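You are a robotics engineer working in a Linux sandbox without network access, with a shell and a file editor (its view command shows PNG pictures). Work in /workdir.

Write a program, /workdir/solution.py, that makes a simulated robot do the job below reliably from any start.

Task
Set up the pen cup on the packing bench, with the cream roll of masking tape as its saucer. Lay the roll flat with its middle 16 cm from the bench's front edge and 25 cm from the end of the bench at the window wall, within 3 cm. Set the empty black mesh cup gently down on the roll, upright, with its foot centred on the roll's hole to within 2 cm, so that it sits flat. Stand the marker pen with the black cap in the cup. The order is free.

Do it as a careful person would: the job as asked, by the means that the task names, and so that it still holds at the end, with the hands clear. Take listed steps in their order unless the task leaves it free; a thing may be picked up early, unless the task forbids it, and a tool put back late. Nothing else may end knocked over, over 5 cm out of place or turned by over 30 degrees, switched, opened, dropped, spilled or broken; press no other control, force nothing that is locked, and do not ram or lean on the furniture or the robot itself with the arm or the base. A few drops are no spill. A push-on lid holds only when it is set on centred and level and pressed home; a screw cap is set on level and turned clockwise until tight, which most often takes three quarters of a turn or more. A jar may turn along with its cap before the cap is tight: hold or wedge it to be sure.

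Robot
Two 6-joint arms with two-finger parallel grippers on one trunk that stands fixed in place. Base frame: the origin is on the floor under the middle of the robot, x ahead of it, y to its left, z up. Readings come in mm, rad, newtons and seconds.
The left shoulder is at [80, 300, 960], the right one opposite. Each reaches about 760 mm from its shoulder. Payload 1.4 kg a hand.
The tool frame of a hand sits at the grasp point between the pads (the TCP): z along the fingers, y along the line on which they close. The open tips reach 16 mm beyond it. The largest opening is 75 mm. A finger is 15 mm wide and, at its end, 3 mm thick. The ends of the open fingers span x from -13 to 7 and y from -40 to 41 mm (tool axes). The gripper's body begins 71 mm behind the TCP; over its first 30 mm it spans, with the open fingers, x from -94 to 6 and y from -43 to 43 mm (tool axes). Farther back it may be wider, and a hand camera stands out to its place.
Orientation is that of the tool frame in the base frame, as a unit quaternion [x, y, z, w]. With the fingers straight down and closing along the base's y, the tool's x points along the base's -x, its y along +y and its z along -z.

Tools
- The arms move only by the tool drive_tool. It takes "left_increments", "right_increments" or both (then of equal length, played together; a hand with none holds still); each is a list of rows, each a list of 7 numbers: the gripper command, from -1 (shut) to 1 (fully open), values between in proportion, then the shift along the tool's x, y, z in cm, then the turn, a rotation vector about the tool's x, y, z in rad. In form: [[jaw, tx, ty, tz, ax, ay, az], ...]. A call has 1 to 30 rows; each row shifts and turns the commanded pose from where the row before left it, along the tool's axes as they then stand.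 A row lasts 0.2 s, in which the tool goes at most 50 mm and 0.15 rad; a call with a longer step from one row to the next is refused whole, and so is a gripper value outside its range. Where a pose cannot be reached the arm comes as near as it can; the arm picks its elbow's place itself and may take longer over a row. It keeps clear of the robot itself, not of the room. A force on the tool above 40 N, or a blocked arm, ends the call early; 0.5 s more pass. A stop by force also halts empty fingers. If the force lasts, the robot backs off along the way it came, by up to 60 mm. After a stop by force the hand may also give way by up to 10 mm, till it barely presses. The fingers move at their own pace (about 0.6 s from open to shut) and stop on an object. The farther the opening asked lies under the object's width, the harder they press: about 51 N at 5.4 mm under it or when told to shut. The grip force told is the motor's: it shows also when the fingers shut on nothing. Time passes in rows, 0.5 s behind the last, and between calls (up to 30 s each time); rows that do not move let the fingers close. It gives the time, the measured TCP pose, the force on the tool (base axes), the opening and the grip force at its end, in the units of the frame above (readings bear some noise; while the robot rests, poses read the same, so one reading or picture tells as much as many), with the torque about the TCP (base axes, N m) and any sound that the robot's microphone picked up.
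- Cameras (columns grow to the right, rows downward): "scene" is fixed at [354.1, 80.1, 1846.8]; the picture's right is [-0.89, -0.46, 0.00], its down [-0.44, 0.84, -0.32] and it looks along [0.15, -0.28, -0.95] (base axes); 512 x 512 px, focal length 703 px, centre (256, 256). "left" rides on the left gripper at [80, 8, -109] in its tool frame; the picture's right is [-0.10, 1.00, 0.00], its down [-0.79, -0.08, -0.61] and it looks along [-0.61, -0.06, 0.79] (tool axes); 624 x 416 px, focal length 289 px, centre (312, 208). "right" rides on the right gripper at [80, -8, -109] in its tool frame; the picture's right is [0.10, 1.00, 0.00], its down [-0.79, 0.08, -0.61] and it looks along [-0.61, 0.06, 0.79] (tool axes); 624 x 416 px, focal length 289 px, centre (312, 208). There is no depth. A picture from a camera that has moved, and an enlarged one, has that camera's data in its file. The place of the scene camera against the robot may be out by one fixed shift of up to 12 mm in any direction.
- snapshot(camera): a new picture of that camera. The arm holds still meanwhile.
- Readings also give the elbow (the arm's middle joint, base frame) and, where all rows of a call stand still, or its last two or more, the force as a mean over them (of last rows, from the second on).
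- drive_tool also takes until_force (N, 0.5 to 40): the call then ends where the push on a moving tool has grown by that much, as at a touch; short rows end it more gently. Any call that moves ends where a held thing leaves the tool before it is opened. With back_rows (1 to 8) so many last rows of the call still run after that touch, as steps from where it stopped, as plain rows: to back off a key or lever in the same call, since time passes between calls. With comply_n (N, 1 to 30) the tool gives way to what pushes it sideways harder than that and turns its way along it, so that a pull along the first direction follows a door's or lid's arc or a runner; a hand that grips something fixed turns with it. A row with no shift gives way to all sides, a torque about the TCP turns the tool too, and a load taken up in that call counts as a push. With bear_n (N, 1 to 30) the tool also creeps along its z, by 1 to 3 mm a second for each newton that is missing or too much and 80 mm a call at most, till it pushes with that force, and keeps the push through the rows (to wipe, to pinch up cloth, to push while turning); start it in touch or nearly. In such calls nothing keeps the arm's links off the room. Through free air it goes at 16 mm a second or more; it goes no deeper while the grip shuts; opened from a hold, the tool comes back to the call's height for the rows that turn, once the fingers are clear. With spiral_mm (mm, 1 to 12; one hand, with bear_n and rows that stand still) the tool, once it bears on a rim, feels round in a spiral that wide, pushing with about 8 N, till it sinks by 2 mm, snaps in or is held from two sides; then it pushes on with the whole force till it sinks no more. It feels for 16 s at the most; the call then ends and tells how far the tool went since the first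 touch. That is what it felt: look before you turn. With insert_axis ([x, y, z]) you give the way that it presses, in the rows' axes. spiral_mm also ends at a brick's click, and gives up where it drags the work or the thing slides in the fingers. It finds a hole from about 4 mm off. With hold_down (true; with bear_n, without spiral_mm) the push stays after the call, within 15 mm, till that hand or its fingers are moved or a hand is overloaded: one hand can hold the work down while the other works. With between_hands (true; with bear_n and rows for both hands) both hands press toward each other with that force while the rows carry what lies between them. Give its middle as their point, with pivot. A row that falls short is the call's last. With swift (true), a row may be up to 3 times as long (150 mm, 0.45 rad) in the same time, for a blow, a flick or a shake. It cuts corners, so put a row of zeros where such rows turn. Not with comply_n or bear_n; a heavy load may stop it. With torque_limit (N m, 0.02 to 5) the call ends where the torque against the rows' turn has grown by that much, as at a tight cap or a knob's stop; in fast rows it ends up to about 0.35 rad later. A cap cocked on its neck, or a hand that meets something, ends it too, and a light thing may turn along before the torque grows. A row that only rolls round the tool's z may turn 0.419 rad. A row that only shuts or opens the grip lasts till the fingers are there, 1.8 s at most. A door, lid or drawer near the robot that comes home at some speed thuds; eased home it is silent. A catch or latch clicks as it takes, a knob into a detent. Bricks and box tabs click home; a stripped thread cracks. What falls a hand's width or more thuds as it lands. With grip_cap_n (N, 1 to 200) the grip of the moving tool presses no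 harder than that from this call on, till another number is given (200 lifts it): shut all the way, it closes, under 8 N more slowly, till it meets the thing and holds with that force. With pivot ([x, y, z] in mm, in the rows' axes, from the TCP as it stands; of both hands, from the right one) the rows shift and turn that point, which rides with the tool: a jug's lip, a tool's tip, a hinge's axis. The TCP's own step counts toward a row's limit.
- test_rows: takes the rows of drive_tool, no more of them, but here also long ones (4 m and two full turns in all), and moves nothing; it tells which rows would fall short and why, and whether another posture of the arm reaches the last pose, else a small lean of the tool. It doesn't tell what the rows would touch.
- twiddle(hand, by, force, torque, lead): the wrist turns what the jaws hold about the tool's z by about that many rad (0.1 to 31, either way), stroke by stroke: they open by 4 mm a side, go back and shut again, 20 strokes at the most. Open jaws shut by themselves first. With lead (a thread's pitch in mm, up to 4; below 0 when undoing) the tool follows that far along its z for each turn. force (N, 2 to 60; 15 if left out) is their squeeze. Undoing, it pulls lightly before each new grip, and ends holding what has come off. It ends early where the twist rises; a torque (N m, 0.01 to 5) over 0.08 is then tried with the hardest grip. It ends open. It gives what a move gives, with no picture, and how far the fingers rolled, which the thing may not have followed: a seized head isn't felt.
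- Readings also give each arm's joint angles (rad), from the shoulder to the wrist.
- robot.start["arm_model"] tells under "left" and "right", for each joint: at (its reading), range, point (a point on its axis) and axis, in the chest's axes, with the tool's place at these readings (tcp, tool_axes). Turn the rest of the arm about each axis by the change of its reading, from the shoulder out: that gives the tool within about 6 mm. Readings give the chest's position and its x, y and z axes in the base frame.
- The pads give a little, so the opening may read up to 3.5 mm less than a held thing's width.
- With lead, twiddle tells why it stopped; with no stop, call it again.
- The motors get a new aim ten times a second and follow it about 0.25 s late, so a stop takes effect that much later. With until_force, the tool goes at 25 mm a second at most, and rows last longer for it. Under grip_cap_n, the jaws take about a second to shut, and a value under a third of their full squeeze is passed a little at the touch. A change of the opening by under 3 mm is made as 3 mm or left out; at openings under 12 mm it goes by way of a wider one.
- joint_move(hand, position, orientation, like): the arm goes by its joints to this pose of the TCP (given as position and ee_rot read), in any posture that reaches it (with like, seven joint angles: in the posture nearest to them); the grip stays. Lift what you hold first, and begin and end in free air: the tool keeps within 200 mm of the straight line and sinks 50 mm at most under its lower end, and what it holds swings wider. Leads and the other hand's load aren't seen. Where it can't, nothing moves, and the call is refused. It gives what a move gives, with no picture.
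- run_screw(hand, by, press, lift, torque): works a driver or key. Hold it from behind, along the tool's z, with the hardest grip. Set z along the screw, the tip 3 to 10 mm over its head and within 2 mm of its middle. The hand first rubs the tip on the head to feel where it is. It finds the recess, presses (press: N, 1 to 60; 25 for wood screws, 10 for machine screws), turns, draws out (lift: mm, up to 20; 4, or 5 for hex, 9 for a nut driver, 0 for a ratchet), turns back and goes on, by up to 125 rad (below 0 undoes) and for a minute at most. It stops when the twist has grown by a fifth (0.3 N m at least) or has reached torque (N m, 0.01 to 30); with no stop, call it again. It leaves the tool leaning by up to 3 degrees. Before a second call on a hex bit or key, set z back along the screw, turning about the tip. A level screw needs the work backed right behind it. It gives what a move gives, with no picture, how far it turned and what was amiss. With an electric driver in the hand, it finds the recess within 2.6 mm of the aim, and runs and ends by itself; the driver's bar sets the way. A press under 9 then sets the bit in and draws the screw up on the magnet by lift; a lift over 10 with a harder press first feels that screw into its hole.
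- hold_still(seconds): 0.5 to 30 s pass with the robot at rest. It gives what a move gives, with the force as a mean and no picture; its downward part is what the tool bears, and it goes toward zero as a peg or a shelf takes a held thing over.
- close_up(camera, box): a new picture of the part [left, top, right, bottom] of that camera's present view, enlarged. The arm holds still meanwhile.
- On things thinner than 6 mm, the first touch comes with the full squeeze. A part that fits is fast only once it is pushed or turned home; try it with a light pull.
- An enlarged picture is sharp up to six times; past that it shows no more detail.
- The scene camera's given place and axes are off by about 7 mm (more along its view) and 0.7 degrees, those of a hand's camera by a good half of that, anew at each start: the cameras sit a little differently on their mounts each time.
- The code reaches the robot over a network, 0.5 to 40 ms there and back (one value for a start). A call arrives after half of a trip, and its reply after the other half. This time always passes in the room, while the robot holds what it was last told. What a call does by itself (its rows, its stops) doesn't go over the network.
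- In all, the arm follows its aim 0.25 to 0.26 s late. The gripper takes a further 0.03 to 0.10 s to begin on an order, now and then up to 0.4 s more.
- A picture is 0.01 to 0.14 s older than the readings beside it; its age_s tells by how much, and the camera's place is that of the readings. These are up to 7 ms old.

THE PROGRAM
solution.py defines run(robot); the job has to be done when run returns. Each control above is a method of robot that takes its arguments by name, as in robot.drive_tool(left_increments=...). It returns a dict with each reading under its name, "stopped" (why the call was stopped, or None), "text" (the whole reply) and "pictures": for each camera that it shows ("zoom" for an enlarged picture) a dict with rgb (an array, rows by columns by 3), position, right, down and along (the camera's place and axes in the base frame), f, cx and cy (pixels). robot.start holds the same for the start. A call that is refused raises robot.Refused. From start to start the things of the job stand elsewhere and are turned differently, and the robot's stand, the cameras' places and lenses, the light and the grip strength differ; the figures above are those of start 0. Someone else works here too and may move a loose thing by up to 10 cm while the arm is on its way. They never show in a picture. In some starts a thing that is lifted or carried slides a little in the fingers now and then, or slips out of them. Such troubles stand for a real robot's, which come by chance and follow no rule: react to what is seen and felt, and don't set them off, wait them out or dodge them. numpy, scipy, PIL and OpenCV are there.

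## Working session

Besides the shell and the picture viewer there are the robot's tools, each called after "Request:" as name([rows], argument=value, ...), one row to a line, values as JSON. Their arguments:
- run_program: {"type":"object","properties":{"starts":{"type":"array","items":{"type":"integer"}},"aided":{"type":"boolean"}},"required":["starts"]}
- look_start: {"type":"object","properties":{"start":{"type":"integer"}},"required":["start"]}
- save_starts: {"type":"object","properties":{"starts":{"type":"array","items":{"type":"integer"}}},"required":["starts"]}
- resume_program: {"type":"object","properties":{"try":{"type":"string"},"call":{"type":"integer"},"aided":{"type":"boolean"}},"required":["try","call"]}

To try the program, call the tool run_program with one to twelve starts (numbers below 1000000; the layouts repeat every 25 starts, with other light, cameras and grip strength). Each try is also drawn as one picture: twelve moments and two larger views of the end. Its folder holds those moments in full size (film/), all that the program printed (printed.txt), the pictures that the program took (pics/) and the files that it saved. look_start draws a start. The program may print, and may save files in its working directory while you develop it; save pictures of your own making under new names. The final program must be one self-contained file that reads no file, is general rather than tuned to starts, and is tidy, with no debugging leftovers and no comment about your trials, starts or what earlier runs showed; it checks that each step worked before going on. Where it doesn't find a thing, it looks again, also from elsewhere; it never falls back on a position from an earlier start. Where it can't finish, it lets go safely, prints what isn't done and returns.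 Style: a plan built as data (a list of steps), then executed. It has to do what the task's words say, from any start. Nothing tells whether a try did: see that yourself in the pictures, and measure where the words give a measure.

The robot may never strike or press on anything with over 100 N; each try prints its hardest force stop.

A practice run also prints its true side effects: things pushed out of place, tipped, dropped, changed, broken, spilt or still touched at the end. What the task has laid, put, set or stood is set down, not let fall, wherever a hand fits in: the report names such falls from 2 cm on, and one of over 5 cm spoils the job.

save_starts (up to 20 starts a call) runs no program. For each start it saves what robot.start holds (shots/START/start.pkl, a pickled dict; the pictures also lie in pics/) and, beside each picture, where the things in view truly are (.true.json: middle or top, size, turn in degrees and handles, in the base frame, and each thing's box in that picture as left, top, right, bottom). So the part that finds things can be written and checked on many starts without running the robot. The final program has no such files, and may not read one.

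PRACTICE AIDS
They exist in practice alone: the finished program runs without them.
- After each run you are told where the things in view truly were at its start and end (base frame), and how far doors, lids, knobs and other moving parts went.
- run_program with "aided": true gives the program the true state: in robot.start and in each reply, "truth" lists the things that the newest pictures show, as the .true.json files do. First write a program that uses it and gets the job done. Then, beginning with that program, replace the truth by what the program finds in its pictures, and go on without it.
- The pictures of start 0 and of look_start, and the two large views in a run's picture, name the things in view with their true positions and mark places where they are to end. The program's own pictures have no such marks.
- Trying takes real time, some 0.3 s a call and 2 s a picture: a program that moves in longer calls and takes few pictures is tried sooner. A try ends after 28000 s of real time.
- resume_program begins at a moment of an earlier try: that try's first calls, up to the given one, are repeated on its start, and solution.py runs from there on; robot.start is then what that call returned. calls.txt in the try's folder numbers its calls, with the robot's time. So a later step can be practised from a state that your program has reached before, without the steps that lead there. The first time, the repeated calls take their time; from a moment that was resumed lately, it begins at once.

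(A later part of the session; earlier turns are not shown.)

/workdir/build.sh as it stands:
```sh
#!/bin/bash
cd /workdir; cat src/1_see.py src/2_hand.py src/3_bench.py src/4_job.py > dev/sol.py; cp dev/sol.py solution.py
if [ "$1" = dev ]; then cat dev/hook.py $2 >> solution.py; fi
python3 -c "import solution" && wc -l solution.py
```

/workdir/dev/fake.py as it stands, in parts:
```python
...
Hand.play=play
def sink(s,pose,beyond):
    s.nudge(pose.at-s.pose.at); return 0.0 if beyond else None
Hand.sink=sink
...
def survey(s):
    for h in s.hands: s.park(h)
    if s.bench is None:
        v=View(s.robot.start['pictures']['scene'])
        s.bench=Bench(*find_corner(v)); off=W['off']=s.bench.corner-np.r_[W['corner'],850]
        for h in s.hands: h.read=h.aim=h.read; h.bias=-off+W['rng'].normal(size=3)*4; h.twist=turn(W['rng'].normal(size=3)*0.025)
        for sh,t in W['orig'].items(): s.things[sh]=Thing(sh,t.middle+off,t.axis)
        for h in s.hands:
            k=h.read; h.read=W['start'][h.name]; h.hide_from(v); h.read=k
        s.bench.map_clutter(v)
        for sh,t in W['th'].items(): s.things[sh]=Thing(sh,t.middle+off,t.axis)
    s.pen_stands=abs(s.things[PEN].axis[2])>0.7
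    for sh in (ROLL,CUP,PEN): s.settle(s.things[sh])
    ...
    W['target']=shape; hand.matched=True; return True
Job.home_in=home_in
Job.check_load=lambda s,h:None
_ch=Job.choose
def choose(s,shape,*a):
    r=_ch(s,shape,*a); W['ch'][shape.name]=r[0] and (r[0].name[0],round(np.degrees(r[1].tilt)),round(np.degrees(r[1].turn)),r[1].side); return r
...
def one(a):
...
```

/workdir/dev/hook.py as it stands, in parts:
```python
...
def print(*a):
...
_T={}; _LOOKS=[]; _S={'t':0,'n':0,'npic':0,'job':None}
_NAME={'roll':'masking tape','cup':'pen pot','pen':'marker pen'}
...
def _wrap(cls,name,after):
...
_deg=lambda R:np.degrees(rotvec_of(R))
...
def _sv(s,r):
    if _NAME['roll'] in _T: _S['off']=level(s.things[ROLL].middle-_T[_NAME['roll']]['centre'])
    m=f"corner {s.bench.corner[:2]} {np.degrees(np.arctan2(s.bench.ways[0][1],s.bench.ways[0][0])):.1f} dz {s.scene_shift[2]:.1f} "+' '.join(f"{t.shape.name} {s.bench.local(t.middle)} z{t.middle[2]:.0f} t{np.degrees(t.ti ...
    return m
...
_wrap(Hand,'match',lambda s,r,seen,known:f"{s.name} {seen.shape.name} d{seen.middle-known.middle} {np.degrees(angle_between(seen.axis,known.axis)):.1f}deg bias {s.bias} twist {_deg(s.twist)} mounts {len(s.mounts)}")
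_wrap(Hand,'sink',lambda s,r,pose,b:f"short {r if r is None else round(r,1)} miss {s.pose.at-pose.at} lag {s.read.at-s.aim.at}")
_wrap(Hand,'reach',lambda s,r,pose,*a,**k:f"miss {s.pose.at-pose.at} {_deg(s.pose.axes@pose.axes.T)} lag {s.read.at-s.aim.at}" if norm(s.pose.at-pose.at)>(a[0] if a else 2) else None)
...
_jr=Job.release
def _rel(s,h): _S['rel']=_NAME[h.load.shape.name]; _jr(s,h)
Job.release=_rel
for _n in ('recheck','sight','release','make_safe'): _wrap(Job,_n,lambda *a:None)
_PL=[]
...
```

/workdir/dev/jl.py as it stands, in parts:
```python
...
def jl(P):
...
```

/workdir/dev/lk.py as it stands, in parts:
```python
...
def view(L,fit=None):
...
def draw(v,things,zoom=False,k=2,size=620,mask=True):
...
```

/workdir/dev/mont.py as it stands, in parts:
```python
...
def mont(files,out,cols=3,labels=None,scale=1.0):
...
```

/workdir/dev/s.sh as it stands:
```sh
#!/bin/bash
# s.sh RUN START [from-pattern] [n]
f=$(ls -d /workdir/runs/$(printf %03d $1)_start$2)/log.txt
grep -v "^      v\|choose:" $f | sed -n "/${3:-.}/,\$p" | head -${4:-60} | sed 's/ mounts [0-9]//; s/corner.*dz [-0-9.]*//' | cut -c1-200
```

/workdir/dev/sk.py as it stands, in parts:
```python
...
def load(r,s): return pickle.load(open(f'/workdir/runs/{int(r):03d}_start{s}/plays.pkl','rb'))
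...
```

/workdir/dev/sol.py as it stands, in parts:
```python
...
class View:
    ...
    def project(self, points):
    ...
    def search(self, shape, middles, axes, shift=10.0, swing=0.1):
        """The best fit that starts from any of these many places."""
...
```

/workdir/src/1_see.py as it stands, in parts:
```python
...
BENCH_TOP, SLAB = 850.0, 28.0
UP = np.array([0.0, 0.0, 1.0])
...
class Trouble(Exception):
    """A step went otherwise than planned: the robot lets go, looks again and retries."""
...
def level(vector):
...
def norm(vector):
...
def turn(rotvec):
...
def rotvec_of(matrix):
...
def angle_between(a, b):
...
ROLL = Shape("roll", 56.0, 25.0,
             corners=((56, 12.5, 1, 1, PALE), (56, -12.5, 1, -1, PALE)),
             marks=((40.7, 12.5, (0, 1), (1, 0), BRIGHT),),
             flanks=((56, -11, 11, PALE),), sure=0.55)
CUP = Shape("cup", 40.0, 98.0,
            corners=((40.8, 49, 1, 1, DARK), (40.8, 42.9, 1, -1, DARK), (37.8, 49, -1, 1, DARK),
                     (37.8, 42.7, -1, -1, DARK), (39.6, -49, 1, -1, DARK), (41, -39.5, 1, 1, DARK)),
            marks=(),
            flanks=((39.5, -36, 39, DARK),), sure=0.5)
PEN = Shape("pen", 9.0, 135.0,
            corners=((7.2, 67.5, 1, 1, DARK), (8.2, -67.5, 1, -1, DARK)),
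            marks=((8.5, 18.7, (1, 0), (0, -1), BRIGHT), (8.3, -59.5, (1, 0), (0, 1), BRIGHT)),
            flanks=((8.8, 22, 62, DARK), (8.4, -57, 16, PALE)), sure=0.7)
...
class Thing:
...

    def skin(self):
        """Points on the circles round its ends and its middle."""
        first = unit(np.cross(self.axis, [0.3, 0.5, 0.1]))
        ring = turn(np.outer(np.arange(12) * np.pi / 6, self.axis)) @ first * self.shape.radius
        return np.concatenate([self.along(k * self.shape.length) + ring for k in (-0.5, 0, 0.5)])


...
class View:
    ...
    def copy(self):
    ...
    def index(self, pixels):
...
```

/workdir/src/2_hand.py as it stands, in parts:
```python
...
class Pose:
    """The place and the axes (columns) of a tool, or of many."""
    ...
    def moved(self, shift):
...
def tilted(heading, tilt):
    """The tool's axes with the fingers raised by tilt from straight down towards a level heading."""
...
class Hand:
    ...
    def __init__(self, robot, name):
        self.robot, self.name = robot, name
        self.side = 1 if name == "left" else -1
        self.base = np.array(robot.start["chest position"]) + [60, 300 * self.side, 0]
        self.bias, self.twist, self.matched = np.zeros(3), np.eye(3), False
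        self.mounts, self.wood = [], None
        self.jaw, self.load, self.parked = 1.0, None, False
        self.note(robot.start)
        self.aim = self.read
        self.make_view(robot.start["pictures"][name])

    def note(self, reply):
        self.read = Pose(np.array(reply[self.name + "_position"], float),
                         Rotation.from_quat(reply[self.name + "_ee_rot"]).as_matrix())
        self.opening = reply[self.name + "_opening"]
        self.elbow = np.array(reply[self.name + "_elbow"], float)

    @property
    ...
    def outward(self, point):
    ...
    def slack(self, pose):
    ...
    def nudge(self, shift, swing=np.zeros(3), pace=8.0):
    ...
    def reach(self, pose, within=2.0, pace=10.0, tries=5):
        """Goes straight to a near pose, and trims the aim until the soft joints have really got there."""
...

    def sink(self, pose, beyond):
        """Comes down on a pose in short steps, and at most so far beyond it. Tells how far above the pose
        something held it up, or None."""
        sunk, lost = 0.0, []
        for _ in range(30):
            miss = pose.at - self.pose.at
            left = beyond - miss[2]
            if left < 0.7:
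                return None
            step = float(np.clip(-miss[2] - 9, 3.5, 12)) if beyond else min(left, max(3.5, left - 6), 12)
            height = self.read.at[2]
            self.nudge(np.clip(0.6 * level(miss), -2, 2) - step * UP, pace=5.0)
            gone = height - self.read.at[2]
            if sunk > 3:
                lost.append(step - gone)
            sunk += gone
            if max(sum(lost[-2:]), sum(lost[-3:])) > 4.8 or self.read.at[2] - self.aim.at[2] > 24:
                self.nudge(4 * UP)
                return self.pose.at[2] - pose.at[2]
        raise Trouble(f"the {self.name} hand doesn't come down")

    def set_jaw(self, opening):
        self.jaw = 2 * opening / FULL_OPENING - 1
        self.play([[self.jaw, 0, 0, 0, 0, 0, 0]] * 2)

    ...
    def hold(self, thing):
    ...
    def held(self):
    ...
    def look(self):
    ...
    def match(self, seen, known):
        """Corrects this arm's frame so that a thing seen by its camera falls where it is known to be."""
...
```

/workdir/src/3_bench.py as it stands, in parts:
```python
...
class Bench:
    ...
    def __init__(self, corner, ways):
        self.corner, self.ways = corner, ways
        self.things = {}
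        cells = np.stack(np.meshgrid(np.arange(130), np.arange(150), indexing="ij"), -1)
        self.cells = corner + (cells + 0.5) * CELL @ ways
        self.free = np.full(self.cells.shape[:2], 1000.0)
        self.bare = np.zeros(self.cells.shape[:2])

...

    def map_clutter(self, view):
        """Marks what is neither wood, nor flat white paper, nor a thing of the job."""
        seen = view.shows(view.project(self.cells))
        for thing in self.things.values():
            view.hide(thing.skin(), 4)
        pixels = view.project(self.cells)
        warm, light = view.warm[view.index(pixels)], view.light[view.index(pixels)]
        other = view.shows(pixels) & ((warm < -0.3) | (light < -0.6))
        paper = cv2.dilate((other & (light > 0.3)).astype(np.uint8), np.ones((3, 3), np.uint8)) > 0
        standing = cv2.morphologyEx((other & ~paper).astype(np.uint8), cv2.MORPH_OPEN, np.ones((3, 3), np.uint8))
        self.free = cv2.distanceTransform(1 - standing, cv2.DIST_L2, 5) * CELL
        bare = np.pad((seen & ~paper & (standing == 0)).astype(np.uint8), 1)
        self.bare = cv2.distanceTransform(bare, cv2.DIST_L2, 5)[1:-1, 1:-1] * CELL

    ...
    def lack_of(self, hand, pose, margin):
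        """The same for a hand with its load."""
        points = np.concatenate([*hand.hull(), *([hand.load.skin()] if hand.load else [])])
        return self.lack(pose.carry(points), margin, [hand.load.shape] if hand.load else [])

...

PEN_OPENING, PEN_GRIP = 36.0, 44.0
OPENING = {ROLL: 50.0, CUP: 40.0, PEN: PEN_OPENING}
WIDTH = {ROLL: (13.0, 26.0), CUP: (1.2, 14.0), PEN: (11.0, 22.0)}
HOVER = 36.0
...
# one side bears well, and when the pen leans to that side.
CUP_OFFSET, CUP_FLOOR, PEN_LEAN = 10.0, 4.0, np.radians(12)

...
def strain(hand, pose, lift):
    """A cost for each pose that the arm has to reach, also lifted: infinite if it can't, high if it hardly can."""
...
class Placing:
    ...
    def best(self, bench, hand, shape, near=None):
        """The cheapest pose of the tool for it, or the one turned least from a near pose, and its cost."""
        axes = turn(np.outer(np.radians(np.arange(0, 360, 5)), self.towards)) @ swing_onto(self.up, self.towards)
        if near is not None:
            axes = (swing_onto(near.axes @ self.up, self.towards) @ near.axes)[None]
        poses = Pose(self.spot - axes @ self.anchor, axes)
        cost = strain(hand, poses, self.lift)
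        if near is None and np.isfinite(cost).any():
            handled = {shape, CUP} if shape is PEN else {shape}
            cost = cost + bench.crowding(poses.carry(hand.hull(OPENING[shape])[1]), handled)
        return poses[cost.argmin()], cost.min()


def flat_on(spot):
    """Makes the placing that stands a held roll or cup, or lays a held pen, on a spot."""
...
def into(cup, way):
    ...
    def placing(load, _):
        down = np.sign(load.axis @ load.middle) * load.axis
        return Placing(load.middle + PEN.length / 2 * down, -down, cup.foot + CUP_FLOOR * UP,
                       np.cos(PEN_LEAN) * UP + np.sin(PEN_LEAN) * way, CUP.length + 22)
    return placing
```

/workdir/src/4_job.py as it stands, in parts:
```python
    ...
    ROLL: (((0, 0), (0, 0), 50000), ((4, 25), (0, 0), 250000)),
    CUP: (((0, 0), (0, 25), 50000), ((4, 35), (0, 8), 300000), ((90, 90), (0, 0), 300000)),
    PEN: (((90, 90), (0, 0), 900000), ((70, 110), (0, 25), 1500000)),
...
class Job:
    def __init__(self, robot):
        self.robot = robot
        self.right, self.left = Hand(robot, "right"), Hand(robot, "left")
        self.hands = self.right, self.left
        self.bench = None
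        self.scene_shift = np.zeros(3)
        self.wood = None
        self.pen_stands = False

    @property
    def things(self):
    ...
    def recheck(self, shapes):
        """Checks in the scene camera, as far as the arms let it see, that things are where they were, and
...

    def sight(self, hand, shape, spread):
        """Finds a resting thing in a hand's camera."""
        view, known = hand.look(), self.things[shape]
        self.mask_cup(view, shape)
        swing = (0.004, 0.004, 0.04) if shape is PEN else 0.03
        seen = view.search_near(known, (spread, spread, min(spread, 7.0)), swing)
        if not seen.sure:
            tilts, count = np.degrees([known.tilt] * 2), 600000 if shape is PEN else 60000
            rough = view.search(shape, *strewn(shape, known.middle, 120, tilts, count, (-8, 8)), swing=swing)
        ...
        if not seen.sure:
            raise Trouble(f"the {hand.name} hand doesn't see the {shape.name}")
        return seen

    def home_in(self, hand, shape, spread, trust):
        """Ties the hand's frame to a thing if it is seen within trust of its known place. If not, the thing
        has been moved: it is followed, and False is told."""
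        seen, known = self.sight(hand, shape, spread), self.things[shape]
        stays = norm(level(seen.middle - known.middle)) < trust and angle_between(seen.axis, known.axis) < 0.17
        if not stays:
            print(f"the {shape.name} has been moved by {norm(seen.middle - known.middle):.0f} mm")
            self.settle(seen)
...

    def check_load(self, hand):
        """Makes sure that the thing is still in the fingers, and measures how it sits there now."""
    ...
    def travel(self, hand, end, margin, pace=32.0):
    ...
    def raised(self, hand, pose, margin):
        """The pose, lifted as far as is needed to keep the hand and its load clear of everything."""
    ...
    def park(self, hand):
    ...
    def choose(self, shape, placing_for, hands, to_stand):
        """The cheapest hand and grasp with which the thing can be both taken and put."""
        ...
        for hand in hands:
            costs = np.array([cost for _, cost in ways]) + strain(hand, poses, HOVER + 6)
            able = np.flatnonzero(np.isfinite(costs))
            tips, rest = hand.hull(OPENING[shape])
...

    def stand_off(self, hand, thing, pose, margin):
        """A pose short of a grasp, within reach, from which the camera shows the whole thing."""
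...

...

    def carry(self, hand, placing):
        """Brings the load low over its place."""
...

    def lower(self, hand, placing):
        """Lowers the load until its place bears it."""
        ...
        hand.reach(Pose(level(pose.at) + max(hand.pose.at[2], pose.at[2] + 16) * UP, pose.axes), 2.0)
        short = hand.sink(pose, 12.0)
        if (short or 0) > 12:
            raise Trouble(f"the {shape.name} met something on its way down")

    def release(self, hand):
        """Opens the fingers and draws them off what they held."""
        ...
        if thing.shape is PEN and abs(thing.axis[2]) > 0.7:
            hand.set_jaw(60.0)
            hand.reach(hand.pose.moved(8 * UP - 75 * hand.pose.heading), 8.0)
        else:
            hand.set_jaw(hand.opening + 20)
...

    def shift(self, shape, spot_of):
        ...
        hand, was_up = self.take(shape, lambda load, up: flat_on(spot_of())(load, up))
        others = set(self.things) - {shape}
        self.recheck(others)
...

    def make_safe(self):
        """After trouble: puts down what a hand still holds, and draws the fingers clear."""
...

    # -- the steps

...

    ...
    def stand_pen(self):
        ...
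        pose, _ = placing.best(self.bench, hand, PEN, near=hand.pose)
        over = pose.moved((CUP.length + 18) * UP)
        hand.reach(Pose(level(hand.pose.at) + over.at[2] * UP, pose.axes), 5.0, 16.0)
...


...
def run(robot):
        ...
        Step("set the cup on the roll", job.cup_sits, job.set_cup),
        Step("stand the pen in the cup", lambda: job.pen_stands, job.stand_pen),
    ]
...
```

```bash
cd /workdir && python3 - <<'E'
import sys; sys.path.insert(0,'dev')
import lk,numpy as np
from mont import mont
ims=[];labs=[]
for st in (2,5,6,7,9,10):
    Ls=lk.load(f'9/{st}')
    c=[i for i,L in enumerate(Ls) if L['tag']=='check_load' and L['fits'] and L['fits'][-1]['shape']=='cup']
    L=Ls[c[-1]]; v=lk.view(L,L['fits'][-1]); ims.append(lk.draw(v,[],False,size=520,mask=False)); labs.append(f"{st} v{c[-1]}")
mont(ims,'view/a.png',3,labs)
E
python3 - <<'E'
import sys; sys.path.insert(0,'/workdir/dev')
from sk import *
for p in load(9,2):
    if 148<=p['n']<=154: print(p['n'],p['pose'],p['open'],p['truth']['cup'],p['truth']['pen'])
E
```

```text
148 [567.3 -42.4 991.7] 15.8 ([569.0, -54.0, 924.0], 0) ([585.0, -64.0, 947.0], 79)
149 [567.2 -42.5 991.9] 15.8 ([569.0, -54.0, 924.0], 0) ([585.0, -64.0, 947.0], 79)
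150 [566.2 -42.1 989.6] 60.4 ([569.0, -54.0, 924.0], 0) ([588.0, -64.0, 946.0], 78)
151 [505.1  -2.  983.8] 60.4 ([537.0, -38.0, 917.0], 36) ([506.0, -21.0, 919.0], 70)
152 [503.1  -2.9 997.7] 60.4 ([537.0, -38.0, 917.0], 36) ([506.0, -21.0, 919.0], 70)
153 [294.9 313.1 991.7] 60.4 ([537.0, -38.0, 917.0], 36) ([506.0, -21.0, 919.0], 70)
```

View /workdir/view/a.png

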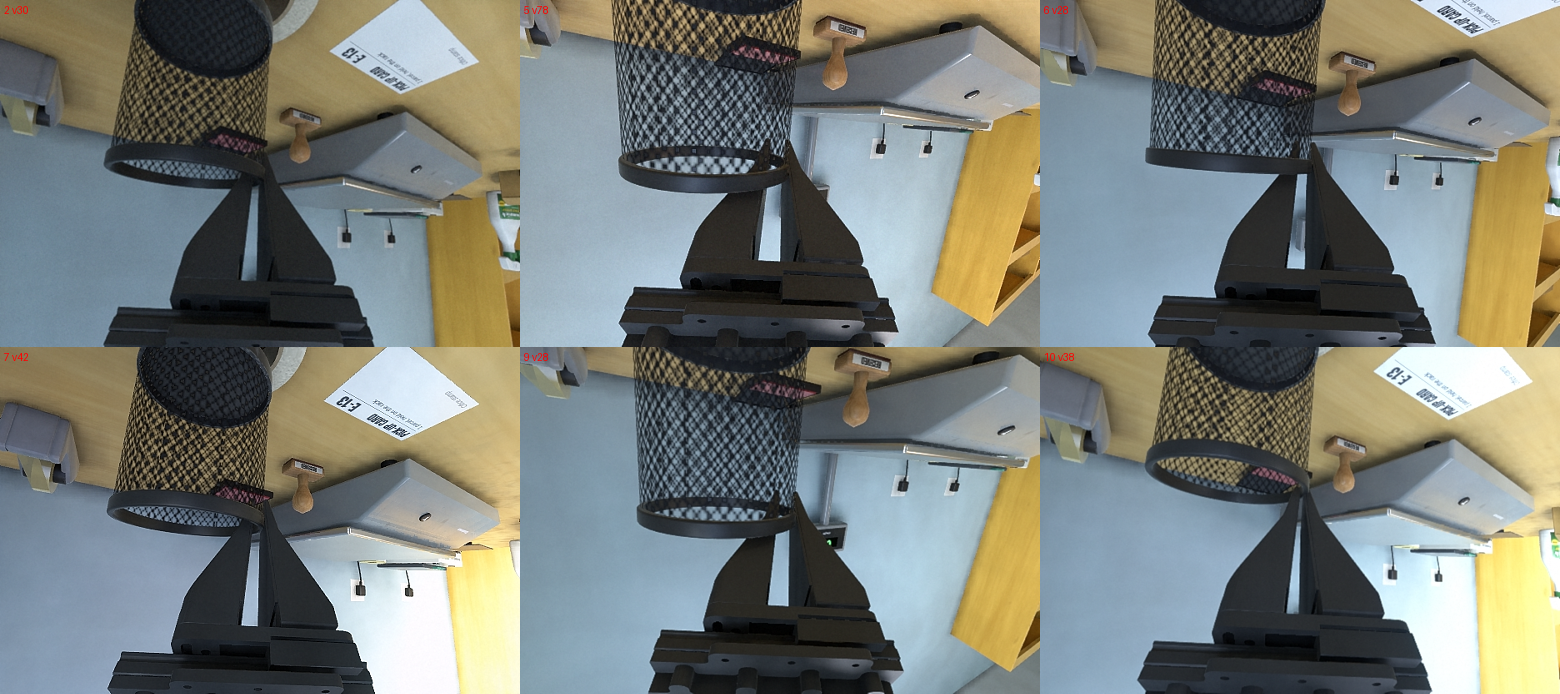

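```bash
cd /workdir && python3 - <<'E'
import sys,glob,re; sys.path.insert(0,'dev')
for f in sorted(glob.glob('runs/00[89]_*/log.txt')):
    L=[l for l in open(f) if 'check_load' in l and 'open' in l]
    o=[]
    for l in L:
        op=float(re.search(r'open ([\d.]+)',l).group(1))
        if op<12: o.append(re.search(r'err (\[.*?\])',l).group(1))
    print(f[5:16],o[:4])
import lk,numpy as np,cv2
from mont import mont
ims=[];labs=[]
for st in (2,5,6,7,9,10):
    Ls=lk.load(f'9/{st}')
    c=[i for i,L in enumerate(Ls) if L['tag']=='check_load' and L['fits'] and L['fits'][-1]['shape']=='cup']
    L=Ls[c[-1]+1]; v=lk.view(L,L['fits'][-1]); p=v.project(np.array(L['truth']['cup']['centre'])).astype(int)
    im=v.rgb[max(0,p[1]-70):p[1]+70,max(0,p[0]-70):p[0]+70]; ims.append(cv2.resize(im,(380,380),interpolation=cv2.INTER_CUBIC)); labs.append(f"{st} v{c[-1]+1}")
mont(ims,'view/a.png',3,labs)
E
python3 - <<'E'
import sys,glob; sys.path.insert(0,'/workdir/dev')
from sk import *
fz=[];lag=[]
for st in (2,5,6,7,8,9,10,11):
    P=load(9,st)
    for k,p in enumerate(P):
        if p['sink'] and p['pose'][2]-p['sink'][1][2]>6 and not (st==2 and p['n']>146): fz.append(p['force'][2]); lag.append(p['read'][2]-p['aim'][2])
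print(len(fz),np.percentile(fz,[0,5,50,95,99,100]),np.percentile(lag,[0,5,50,95,99,100]))
E
```

```text
008_start0/ ['[0.1 1.9 0.1]', '[-1.8  3.4  0.4]']
008_start2/ ['[-1.7  1.6  0.5]', '[-2.2  7.3  1.3]']
008_start3/ ['[-1.1  2.3  0.7]', '[-0.9  0.4  0. ]', '[-0.3  0.2 -0.6]', '[-1.1 -2.1 -0.8]']
008_start4/ ['[-2.5  0.2  0.2]', '[-1.6 -0.7  0.1]', '[0.2 0.1 0.4]', '[ 1.8 -1.1  0.4]']
008_start5/ ['[ 0.8 -2.   0.8]', '[-1.1 -3.7  1.1]', '[-0.   1.5 -0.2]', '[ 1.6 -0.3  0.7]']
008_start6/ ['[-1.7  0.9  1. ]', '[-1.1  0.8  0.9]']
009_start10 ['[-0.7  1.4 -0. ]', '[-1.1  5.   2.5]']
009_start11 ['[-0.9 -0.3 -1.3]', '[-3.5 -0.6 -3.1]', '[ 0.3  0.3 -0.1]', '[0.7 0.3 0. ]']
009_start2/ ['[-2.4  2.2 -0.2]', '[-3.1  6.7  0.7]']
009_start5/ ['[-1.2 -0.8  0.8]', '[-2.4 -3.3  1.2]']
009_start6/ ['[-0.7 -0.  -0.4]', '[-0.1  4.2  0.6]']
009_start7/ ['[-4.4  0.3 -0.3]', '[ 1.3 -0.5  1.4]', '[ 1.2 -0.1 -0.1]', '[0.4 1.8 0.7]']
009_start8/ []
009_start9/ ['[-0.7 -1.5  0.5]', '[-0.6 -2.1  0.9]']
211 [-3.5 -1.   1.3  2.7  3.4  5.3] [-15.7 -12.1   0.2   7.3  10.8  16.8]
```

View /workdir/view/a.png

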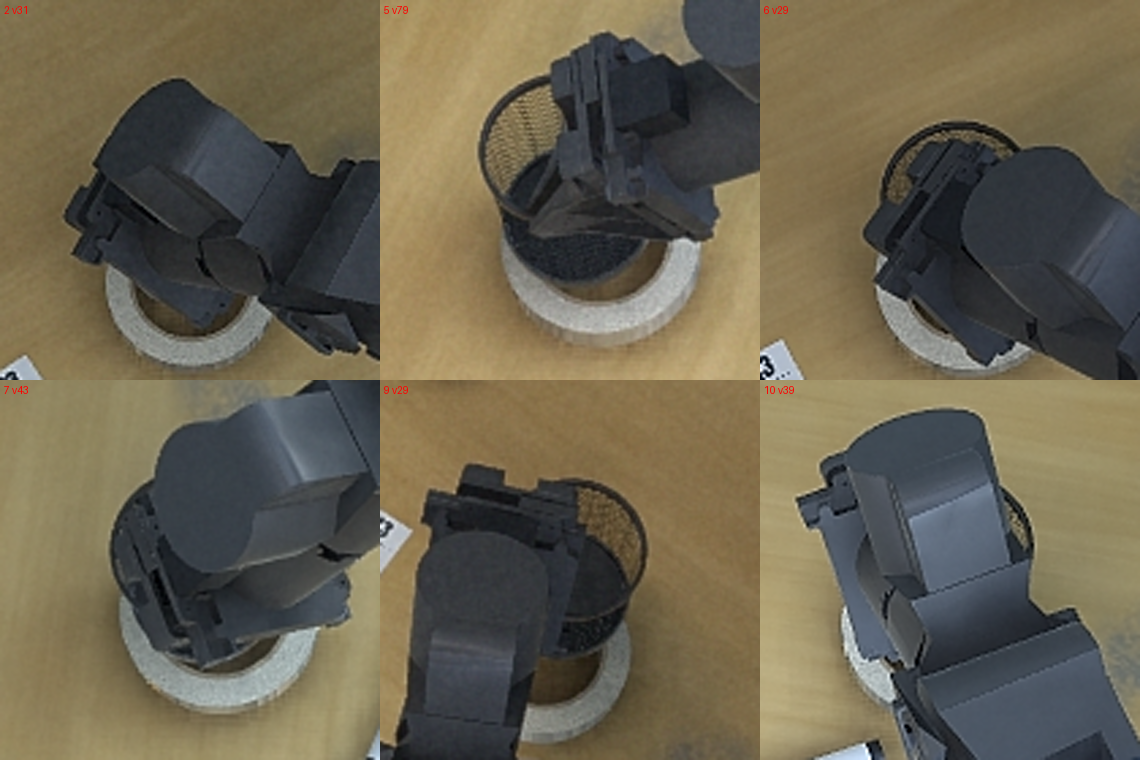

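```bash
cd /workdir && dev/s.sh 9 10 "stand the pen" 36 | cut -c1-175 | sed 's/TRUE roll.*cup/cup/'; echo; dev/s.sh 9 11 "stand the pen" 24 | cut -c1-175| sed 's/TRUE roll.*cup/cup/'
```

```text
stand the pen in the cup
   [125 t126] match: right pen d[ 3.9  3.7 -7.6] 0.3deg bias [ 7.6  4.3 -3.7] twist [-1.3  1.8  0.4]
   [128 t129] match: right pen d[-3.5 -1.3  4.5] 0.2deg bias [4.1 3.  0.8] twist [-1.3  1.8  0.3]
   [136 t137] sink: short 7.0 miss [-0.1 -0.6  7. ] lag [-0.5  0.5 -0.7]
the fingers met something over the pen
   [144 t145] survey:  cup [173.7 245.5] z924 t0 roll [160.1 249. ] z862 t0 pen [ 48.3 327.3] z859 t90 stands False cup[565, -51, 924]t0 pen[441, 31
stand the pen in the cup
   [148 t151] match: right pen d[ 1.   2.6 -1.1] 0.5deg bias [ 5.1  5.6 -0.4] twist [-1.3  1.8  0.3]
   [151 t154] match: right pen d[ 0.1 -1.8  1.9] 0.2deg bias [5.3 3.8 1.5] twist [-1.3  1.7  0.4]
   [156 t159] sink: short None miss [ 0.2 -0.4  0.4] lag [1.7 0.7 7.2]
   [157 t159] match: right pen d[-2.4 -1.4 -1.2] 0.4deg bias [2.8 2.4 0.3] twist [-1.3  1.8  0.2]
   [160 t162] reach: miss [2.3 1.3 0. ] [ 0.2 -0.4  0. ] lag [8.7 4.6 7.4]
   [172 t170] sink: short 1.9 miss [0.4 1.  1.9] lag [15.9 11.3 21.1]
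   [173 t171] set_jaw: 0 -> 15.5
   [177 t176] check_load: [45.5 -1.9 19. ] [0.999, 0.002, -0.039] tilt 93.2 err [-3.8  1.  10.1] open 16.9 cup[565, -51, 924]t0 pen[440, 27, 859]t40
   !! call 179 stopped in row 1 (right hand): the held thing left the tool; the commanded pose is now the measured one ['stopped in row 1 (right hand): the held thing left the
the right hand was stopped: stopped in row 1 (right hand): the held thing left the tool; the commanded pose is now the measured one
   [187 t185] survey:  cup [173.7 245.5] z924 t0 roll [160.1 249. ] z862 t0 pen [ 46.5 323. ] z859 t90 stands False cup[565, -51, 924]t0 pen[439, 27
stand the pen in the cup
   [191 t191] match: right pen d[0.9 4.1 0.3] 0.2deg bias [3.4 6.5 0.6] twist [-1.3  1.9 -0.1]
   [194 t194] match: right pen d[ 0.1 -3.1 -1.4] 0.2deg bias [ 3.3  3.4 -0.8] twist [-1.2  1.9 -0.2]
   [205 t204] sink: short None miss [ 0.  -0.   0.6] lag [ 0.7  1.1 13. ]
   [206 t204] match: right pen d[-1.  -1.2 -0.6] 0.1deg bias [ 2.3  2.2 -1.4] twist [-1.2  1.9 -0.2]
   [207 t205] set_jaw: 0 -> 15.5
   [210 t208] check_load: [41.7 -1.3 22.7] [0.974, 0.009, 0.226] tilt 92.1 err [-1.6 -1.5  0.6] open 15.5 cup[565, -51, 924]t0 pen[440, 27, 875]t40
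   [213 t214] check_load: [44.8 -0.3 23.5] [0.973, -0.009, 0.231] tilt 168.9 err [-2.4 -3.7  8.4] open 15.5 cup[565, -51, 924]t0 pen[489, -90, 947]t
   [214 t214] match: right cup d[-3.2 -1.4  8. ] 1.2deg bias [-2.2  0.   4.7] twist [-1.   3.1 -0.4]
   [217 t217] check_load: [44.8 -0.3 23.5] [0.973, -0.009, 0.231] tilt 168.1 err [ 0.8 -3.5  2.8] open 15.5 cup[565, -51, 924]t0 pen[489, -88, 1059]
   [226 t231] sink: short 49.5 miss [-0.3 -0.2 49.5] lag [-2.9  0.8  2. ]
the pen met something on its way down
   [232 t240] sink: short 31.8 miss [ 2.8  1.  31.8] lag [ 0.5  2.3 13.1]
   [242 t247] survey:  cup [174.7 245.8] z924 t0 roll [160.1 249. ] z862 t0 pen [174.  229.7] z939 t158 stands True cup[566, -50, 924]t0 pen[564, -6
all done
cpu 28.3 calls 242 pics 76

stand the pen in the cup
   [108 t111] match: right pen d[  1.2  -1.7 -15.6] 0.3deg bias [ 4.5 10.5 -1.9] twist [ 1.4  2.4 -1.4]
   [111 t115] match: right pen d[ 0.3 -4.3 -1. ] 0.1deg bias [ 4.8  6.2 -3. ] twist [ 1.4  2.4 -1.5]
   [127 t128] sink: short None miss [-0.1  0.4  0.7] lag [ 3.7  3.9 17.6]
   [128 t128] match: right pen d[-1.1 -0.6 -0.3] 0.4deg bias [ 3.9  5.7 -3.3] twist [ 1.4  2.4 -1.1]
   [129 t130] set_jaw: 0 -> 15.8
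   [133 t134] check_load: [41.7 -1.3 20.4] [0.979, -0.012, 0.201] tilt 90.0 err [-0.6  0.3  2.5] open 15.8 cup[522, -47, 924]t0 pen[388, -82, 880]t1
   [136 t139] check_load: [43.2  0.2 27. ] [0.964, 0.005, 0.265] tilt 171.8 err [-6.4 -0.4 16.2] open 15.6 cup[522, -47, 924]t0 pen[461, -85, 943]t9
   [137 t139] match: right cup d[-1.1  2.7 14.8] 0.8deg bias [ 3.7  8.6 12.5] twist [ 1.4  1.7 -1.4]
   [140 t143] check_load: [42.7  0.3 28.7] [0.951, -0.015, 0.31] tilt 170.8 err [-3.4 -1.   0. ] open 15.6 cup[522, -47, 924]t0 pen[457, -90, 1061]t
   [151 t160] sink: short 12.9 miss [-0.3 -0.5 12.9] lag [-0.5 -0.8 -2.3]
the pen met something on its way down
   [154 t164] sink: short 29.6 miss [ 1.5  1.1 29.6] lag [1.  0.3 7.2]
   [166 t171] survey:  cup [183.1 251.9] z924 t0 roll [164.8 246.8] z862 t0 pen [206.  254.4] z945 t169 stands True cup[524, -46, 924]t0 pen[546, -4
set the cup on the roll
   [170 t182] match: right cup d[ 3.   0.3 -9.8] 2.8deg bias [ 3.  12.1  2.8] twist [-0.7  0.8  0.3]
   [172 t186] match: right cup d[-3.4  2.1  2.2] 0.7deg bias [-1.  13.3  4.8] twist [-0.8  1.5  0.4]
   [178 t193] sink: short None miss [-0.4  0.  -0.8] lag [ 0.5 -1.2 -5.5]
   [179 t193] match: right cup d[0.  0.4 0.7] 0.7deg bias [-0.6 13.4  5.9] twist [-0.3  1.7 -0. ]
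   ** TRUE MOVE marker pen [546.0, -42.0, 947.0] yaw -173.0 -> [524.0, -35.0, 948.0] yaw -27.0 call 179 tag None
   [180 t194] set_jaw: 0 -> 4.8
   ** TRUE MOVE marker pen [524.0, -35.0, 948.0] yaw -27.0 -> [520.0, -37.0, 969.0] yaw -30.0 call 180 tag None
   [182 t196] check_load: [ 22.8 -37.1  38.3] [-0.606, 0.028, -0.795] tilt 2.1 err [ 0.3  0.3 -0.1] open 4.8 cup[520, -46, 946]t2 pen[520, -37, 969]
there is no clear way for the right hand
```

View /workdir/runs/009_start11/film.png

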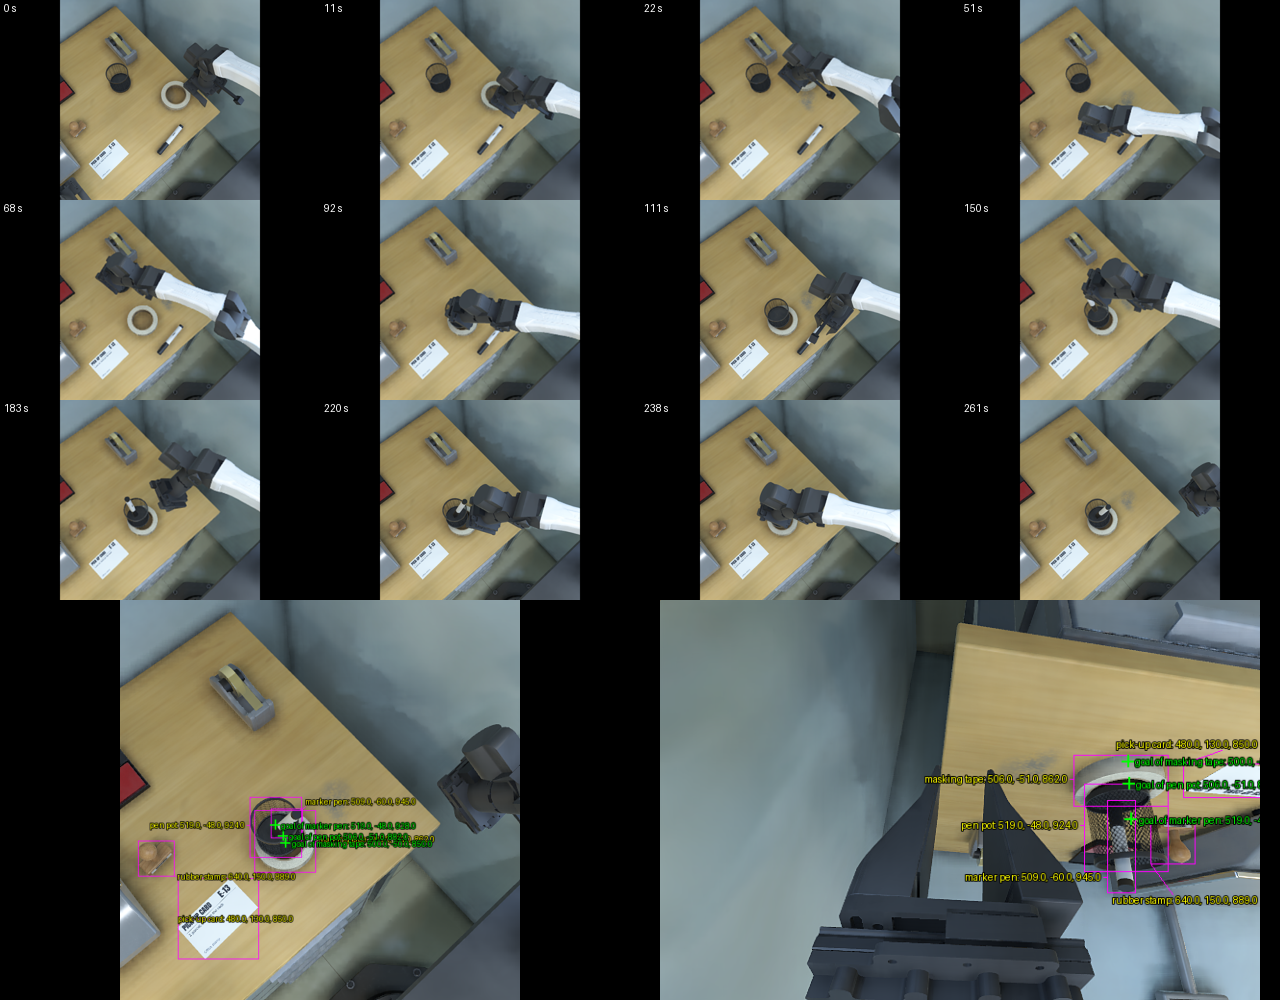

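```bash
cd /workdir
python3 - <<'E'
p='src/2_hand.py'; s=open(p).read()
a=s.index('    def sink(self, pose, beyond):'); b=s.index('    def set_jaw')
s=s[:a]+'''    def sink(self, pose):
        """Comes down on a pose in short steps, and tells how far over it the tool has come to rest. Friction in
        the joints halts it now and then, so a halt is a touch only close to the pose or under a clear load."""
        lost = 0.0
        for _ in range(45):
            miss, swing = pose.at - self.pose.at, rotvec_of(pose.axes @ self.pose.axes.T)
            high = -miss[2]
            loaded = self.bearing > 5 or self.read.at[2] - self.aim.at[2] > 24
            if high < 0.8 or lost > 4 and (high < 4 or loaded):
                return high
            step = min(12.0, max(high - 5, min(high + 1, 3.5)))
            trim = 0.5 * (high > 4)
            self.nudge(np.clip(trim * level(miss), -2, 2) - step * UP, trim * swing, pace=5.0)
            gone = high + pose.at[2] - self.pose.at[2]
            lost = lost + step - gone if gone < 0.4 * step else 0.0
        raise Trouble(f"the {self.name} hand doesn't come down")

'''+s[b:]
s=s.replace('''        self.opening = reply[self.name + "_opening"]
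''','''        self.opening = reply[self.name + "_opening"]
        self.bearing = reply[self.name + "_wrist_force"][2]
''')
s=s.replace("self.jaw, self.load, self.parked = 1.0, None, False","self.jaw, self.parked = 1.0, False\n        self.load = self.put_back = None")
open(p,'w').write(s)

p='src/3_bench.py'; s=open(p).read()
s=s.replace("        self.things = {}\n        cells","        self.things, self.pen_stands = {}, False\n        cells")
s=s.replace('''    def map_clutter(self, view):''','''    def riders(self, shape):
        """The things that go along with this one."""
        return {CUP, PEN} if shape is CUP and self.pen_stands else {shape}

    def map_clutter(self, view):''')
s=s.replace("margin, [hand.load.shape] if hand.load else [])","margin, self.riders(hand.load.shape) if hand.load else ())")
s=s.replace("handled = {shape, CUP} if shape is PEN else {shape}","handled = {PEN, CUP} if shape is PEN else bench.riders(shape)")
s=s.replace("PEN_OPENING, PEN_GRIP = 36.0, 44.0","PEN_OPENING, PEN_GRIP = 36.0, 48.0")
s=s.replace("CUP_OFFSET, CUP_FLOOR, PEN_LEAN = 10.0, 4.0,","CUP_OFFSET, CUP_FLOOR, PEN_LEAN = 9.0, 5.0,")
s=s.replace("CUP.length + 22)","CUP.length + 26)")
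open(p,'w').write(s)

p='src/4_job.py'; s=open(p).read()
s=s.replace("        self.wood = None\n        self.pen_stands = False\n","        self.wood = None\n")
s=s.replace("self.pen_stands","self.bench.pen_stands").replace("job.pen_stands","job.bench.pen_stands")
s=s.replace("((4, 35), (0, 8), 300000), ((90, 90), (0, 0), 300000)),","((4, 35), (0, 8), 300000), ((90, 90), (0, 0), 300000),\n          ((35, 88), (0, 12), 600000)),")
s=s.replace('''    def sight(self, hand, shape, spread):
        """Finds a resting thing in a hand's camera."""
        view, known = hand.look(), self.things[shape]
''','''    def sight(self, view, shape, spread):
        """Finds a resting thing in the view of a hand's camera."""
        known = self.things[shape]
''')
s=s.replace('''raise Trouble(f"the {hand.name} hand doesn't see the {shape.name}")''','''raise Trouble(f"the hand doesn't see the {shape.name}")''')
s=s.replace("seen, known = self.sight(hand, shape, spread), self.things[shape]","seen, known = self.sight(hand.look(), shape, spread), self.things[shape]")
a=s.index('    def stand_off('); b=s.index('    def carry(')
s=s[:a]+'''    def stand_off(self, hand, thing, pose, margin, farther):
        """A pose short of a grasp, within reach, from which the camera shows the whole thing."""
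        out = hand.outward(pose.at)
        if thing.shape is PEN:
            shift, axes = 70 * UP - 20 * out - 10 * pose.heading, pose.axes
        else:
            back, up = (55, 65) if thing.shape is ROLL else (95, 42)
            shift = up * UP - back * pose.heading
            axes = tilted(pose.heading, min(angle_between(pose.axes[:, 2], -UP), np.radians(48)))
        start = pose.at + farther * (0.3 * UP - out)
        offs = [self.raised(hand, Pose(start + share * shift, turn(lean * np.cross(out, UP)) @ axes), margin)
                for lean in (0.0, 0.15, 0.3, 0.5) for share in (1.0, 0.75)]
        return next((off for off in offs if hand.slack(off) > 5), offs[-1])

    def first_sight(self, hand, shape, grasp):
        """Ties the hand's frame to a thing from short of the grasp; False if the thing has been moved. Unless
        the hand sees it where it is known to be, a later picture of the scene has to show it still there."""
        thing = self.things[shape]
        margin, spread = (26, 8.0) if hand.matched else (38, 18.0)
        for farther in (0, 65, 130):
            self.travel(hand, self.stand_off(hand, thing, grasp.pose(thing), margin, farther), margin)
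            view = hand.look()
            saw = self.recheck(self.things)
            if self.things[shape] is not thing:
                return False
            seen = self.sight(view, shape, spread)
            if shape in saw or hand.matched and not seen.apart(thing, 20):
                hand.match(seen, thing)
                return True
        raise Trouble(f"the cameras disagree about the {shape.name}")

    def approach(self, shape, placing_for, to_stand):
        """Brings a hand over a thing, by sight. Tells the hand, the pose for the grasp and the one over it."""
        for _ in range(4):
            hand, grasp = self.choose(shape, placing_for, self.hands, to_stand)
            if hand is None:
                raise Trouble(f"no hand can take the {shape.name} where it is")
            other = self.left if hand is self.right else self.right
            self.park(other)
            if other.matched and not hand.matched:
                hand.bias, hand.matched = other.bias.copy(), True
            hand.set_jaw(OPENING[shape])
            if not self.first_sight(hand, shape, grasp):
                continue
            thing, grasp = self.things[shape], self.choose(shape, placing_for, (hand,), to_stand)[1]
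            if grasp is None:
                continue
            pose = grasp.pose(thing)
            over = pose.moved(HOVER * (UP if shape is PEN else thing.axis))
            self.travel(hand, over, 12, 16.0)
            hand.reach(over, 4.0)
            if self.home_in(hand, shape, 4.0, 14):
                return hand, pose, over
        raise Trouble(f"the {shape.name} doesn't stay put")

    def take(self, shape, placing_for, to_stand=False):
        hand, pose, over = self.approach(shape, placing_for, to_stand)
        thing = self.things[shape]
        if shape is not PEN and thing.tilt > 0.1:
            hand.reach(over, 2.0)
            hand.reach(pose)
        elif hand.sink(pose.moved(10 * UP)) > 6:
            raise Trouble(f"the fingers met something over the {shape.name}")
        if not self.home_in(hand, shape, 2.5, 9):
            raise Trouble(f"the {shape.name} is not between the fingers")
        miss = level(pose.at - hand.pose.at)
        if norm(miss) > 3:
            hand.reach(Pose(hand.pose.at + miss, pose.axes), 2.5, tries=2)
        if hand.sink(pose) > 6:
            raise Trouble(f"the fingers met something over the {shape.name}")
        hand.set_jaw(0.0)
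        low, high = WIDTH[shape]
        if not low < hand.opening < high:
            raise Trouble(f"the fingers missed the {shape.name}")
        hand.hold(thing)
        was_up = hand.pose.axes.T @ UP
        hand.put_back = lambda: flat_on(level(thing.middle) + thing.skin()[:, 2].min() * UP)(hand.load, was_up)
        hand.reach(hand.pose.moved(24 * UP), 5.0, 6.0)
        self.check_load(hand)
        return hand, was_up

'''+s[b:]
s=s.replace('''            costs = np.array([cost for _, cost in ways]) + strain(hand, poses, HOVER + 6)
''','''            costs = np.array([cost for _, cost in ways]) + strain(hand, poses, HOVER + 6) + 10 * (hand is self.left)
''')
s=s.replace('''        short = hand.sink(pose, 12.0)
        if (short or 0) > 12:
''','''        if hand.sink(pose) > 10:
''')
s=s.replace('''            hand.set_jaw(60.0)
            hand.reach(hand.pose.moved(8 * UP - 75 * hand.pose.heading), 8.0)
''','''            hand.set_jaw(46.0)
            hand.reach(hand.pose.moved(32 * UP - 12 * hand.pose.heading), 6.0, 6.0)
            hand.reach(hand.pose.moved(10 * UP - 60 * hand.pose.heading), 8.0)
''')
s=s.replace("others = set(self.things) - {shape}","others = set(self.things) - self.bench.riders(shape)")
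a=s.index('    def make_safe('); b=s.index('    # -- the steps')
s=s[:a]+'''    def give_up_load(self, hand):
        """Puts what the hand holds back where it came from, or else down where it is."""
        try:
            self.carry(hand, hand.put_back())
            self.lower(hand, hand.put_back())
        except Trouble:
            if hand.opening >= WIDTH[hand.load.shape][0]:
                hand.sink(hand.pose.moved((BENCH_TOP - hand.held.skin()[:, 2].min()) * UP))
        self.release(hand)

    def make_safe(self):
        """After trouble: puts down what a hand still holds, and draws the fingers clear."""
        for hand in (hand for hand in self.hands if not hand.parked):
            try:
                if hand.load and hand.opening >= WIDTH[hand.load.shape][0]:
                    self.give_up_load(hand)
                else:
                    if hand.load:
                        self.things[hand.load.shape], hand.load = hand.held, None
                    hand.set_jaw(max(hand.opening, 30.0))
                    hand.reach(hand.pose.moved(HOVER * UP), 8.0, 6.0)
            except Trouble as trouble:
                hand.load = None
                print(trouble)

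'''+s[b:]
s=s.replace('''        bears = self.bench.pen_stands or offset @ self.bench.ways[0] > 3
        return self.things[CUP].tilt < 0.06 and norm(offset) < 17.5 and bears
''','''        if self.things[CUP].tilt > 0.06:
            return False
        return norm(offset) < 18.5 if self.bench.pen_stands else norm(offset) < 16.5 and offset @ self.bench.ways[0] > 3
''')
s=s.replace("(CUP.length + 18) * UP","placing.lift * UP")
s=s.replace('''        stays = norm(level(seen.middle - known.middle)) < trust and angle_between(seen.axis, known.axis) < 0.17
''','''        stays = not seen.apart(known, trust)
''')
open(p,'w').write(s)

p='src/1_see.py'; s=open(p).read()
s=s.replace('''    def skin(self):''','''    def apart(self, other, distance):
        return norm(level(self.middle - other.middle)) > distance or angle_between(self.axis, other.axis) > 0.17

    def skin(self):''')
open(p,'w').write(s)

p='dev/hook.py'; s=open(p).read()
s=s.replace('''lambda s,r,pose,b:f"short {r if r is None else round(r,1)} miss {s.pose.at-pose.at} lag {s.read.at-s.aim.at}")''','''lambda s,r,pose:f"miss {s.pose.at-pose.at} {_deg(s.pose.axes@pose.axes.T)} lag {s.read.at-s.aim.at} F {s.bearing}")''')
s=s.replace("{s.pen_stands}","{s.bench.pen_stands}")
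s=s.replace("for _n in ('recheck','sight',","_wrap(Job,'recheck',lambda s,r,sh:'saw '+' '.join(x.name for x in r))\nfor _n in ('sight',")
s=s.replace("def _rel(s,h): _S['rel']=_NAME[h.load.shape.name]; _jr(s,h)","def _rel(s,h):\n    _S['rel']=n=_NAME[h.load.shape.name]; a=_T[n]['centre'] if n in _T else None; _jr(s,h)\n    if a: print('   release',n,'fell',np.subtract(_T[n]['centre'],a))")
open(p,'w').write(s)
p='dev/fake.py'; s=open(p).read()
s=s.replace('''def sink(s,pose,beyond):
    s.nudge(pose.at-s.pose.at); return 0.0 if beyond else None''','''def sink(s,pose):
    s.nudge(pose.at-s.pose.at); return 0.0''')
s=s.replace("s.pen_stands=","s.bench.pen_stands=")
s=s.replace("Job.home_in=home_in","Job.home_in=home_in\nJob.sight=lambda s,v,sh,sp:s.things[sh]\nHand.look=lambda s:None\nHand.match=lambda s,a,b:setattr(s,'matched',True)")
open(p,'w').write(s)
E
./build.sh dev && python3 dev/fake.py 0 1 > /tmp/f.txt 2>&1; cut -c1-170 /tmp/f.txt | awk 'length>80 || /bad/'; grep -c "'l'" /tmp/f.txt
```

```text
1487 solution.py
bad 0
9
```

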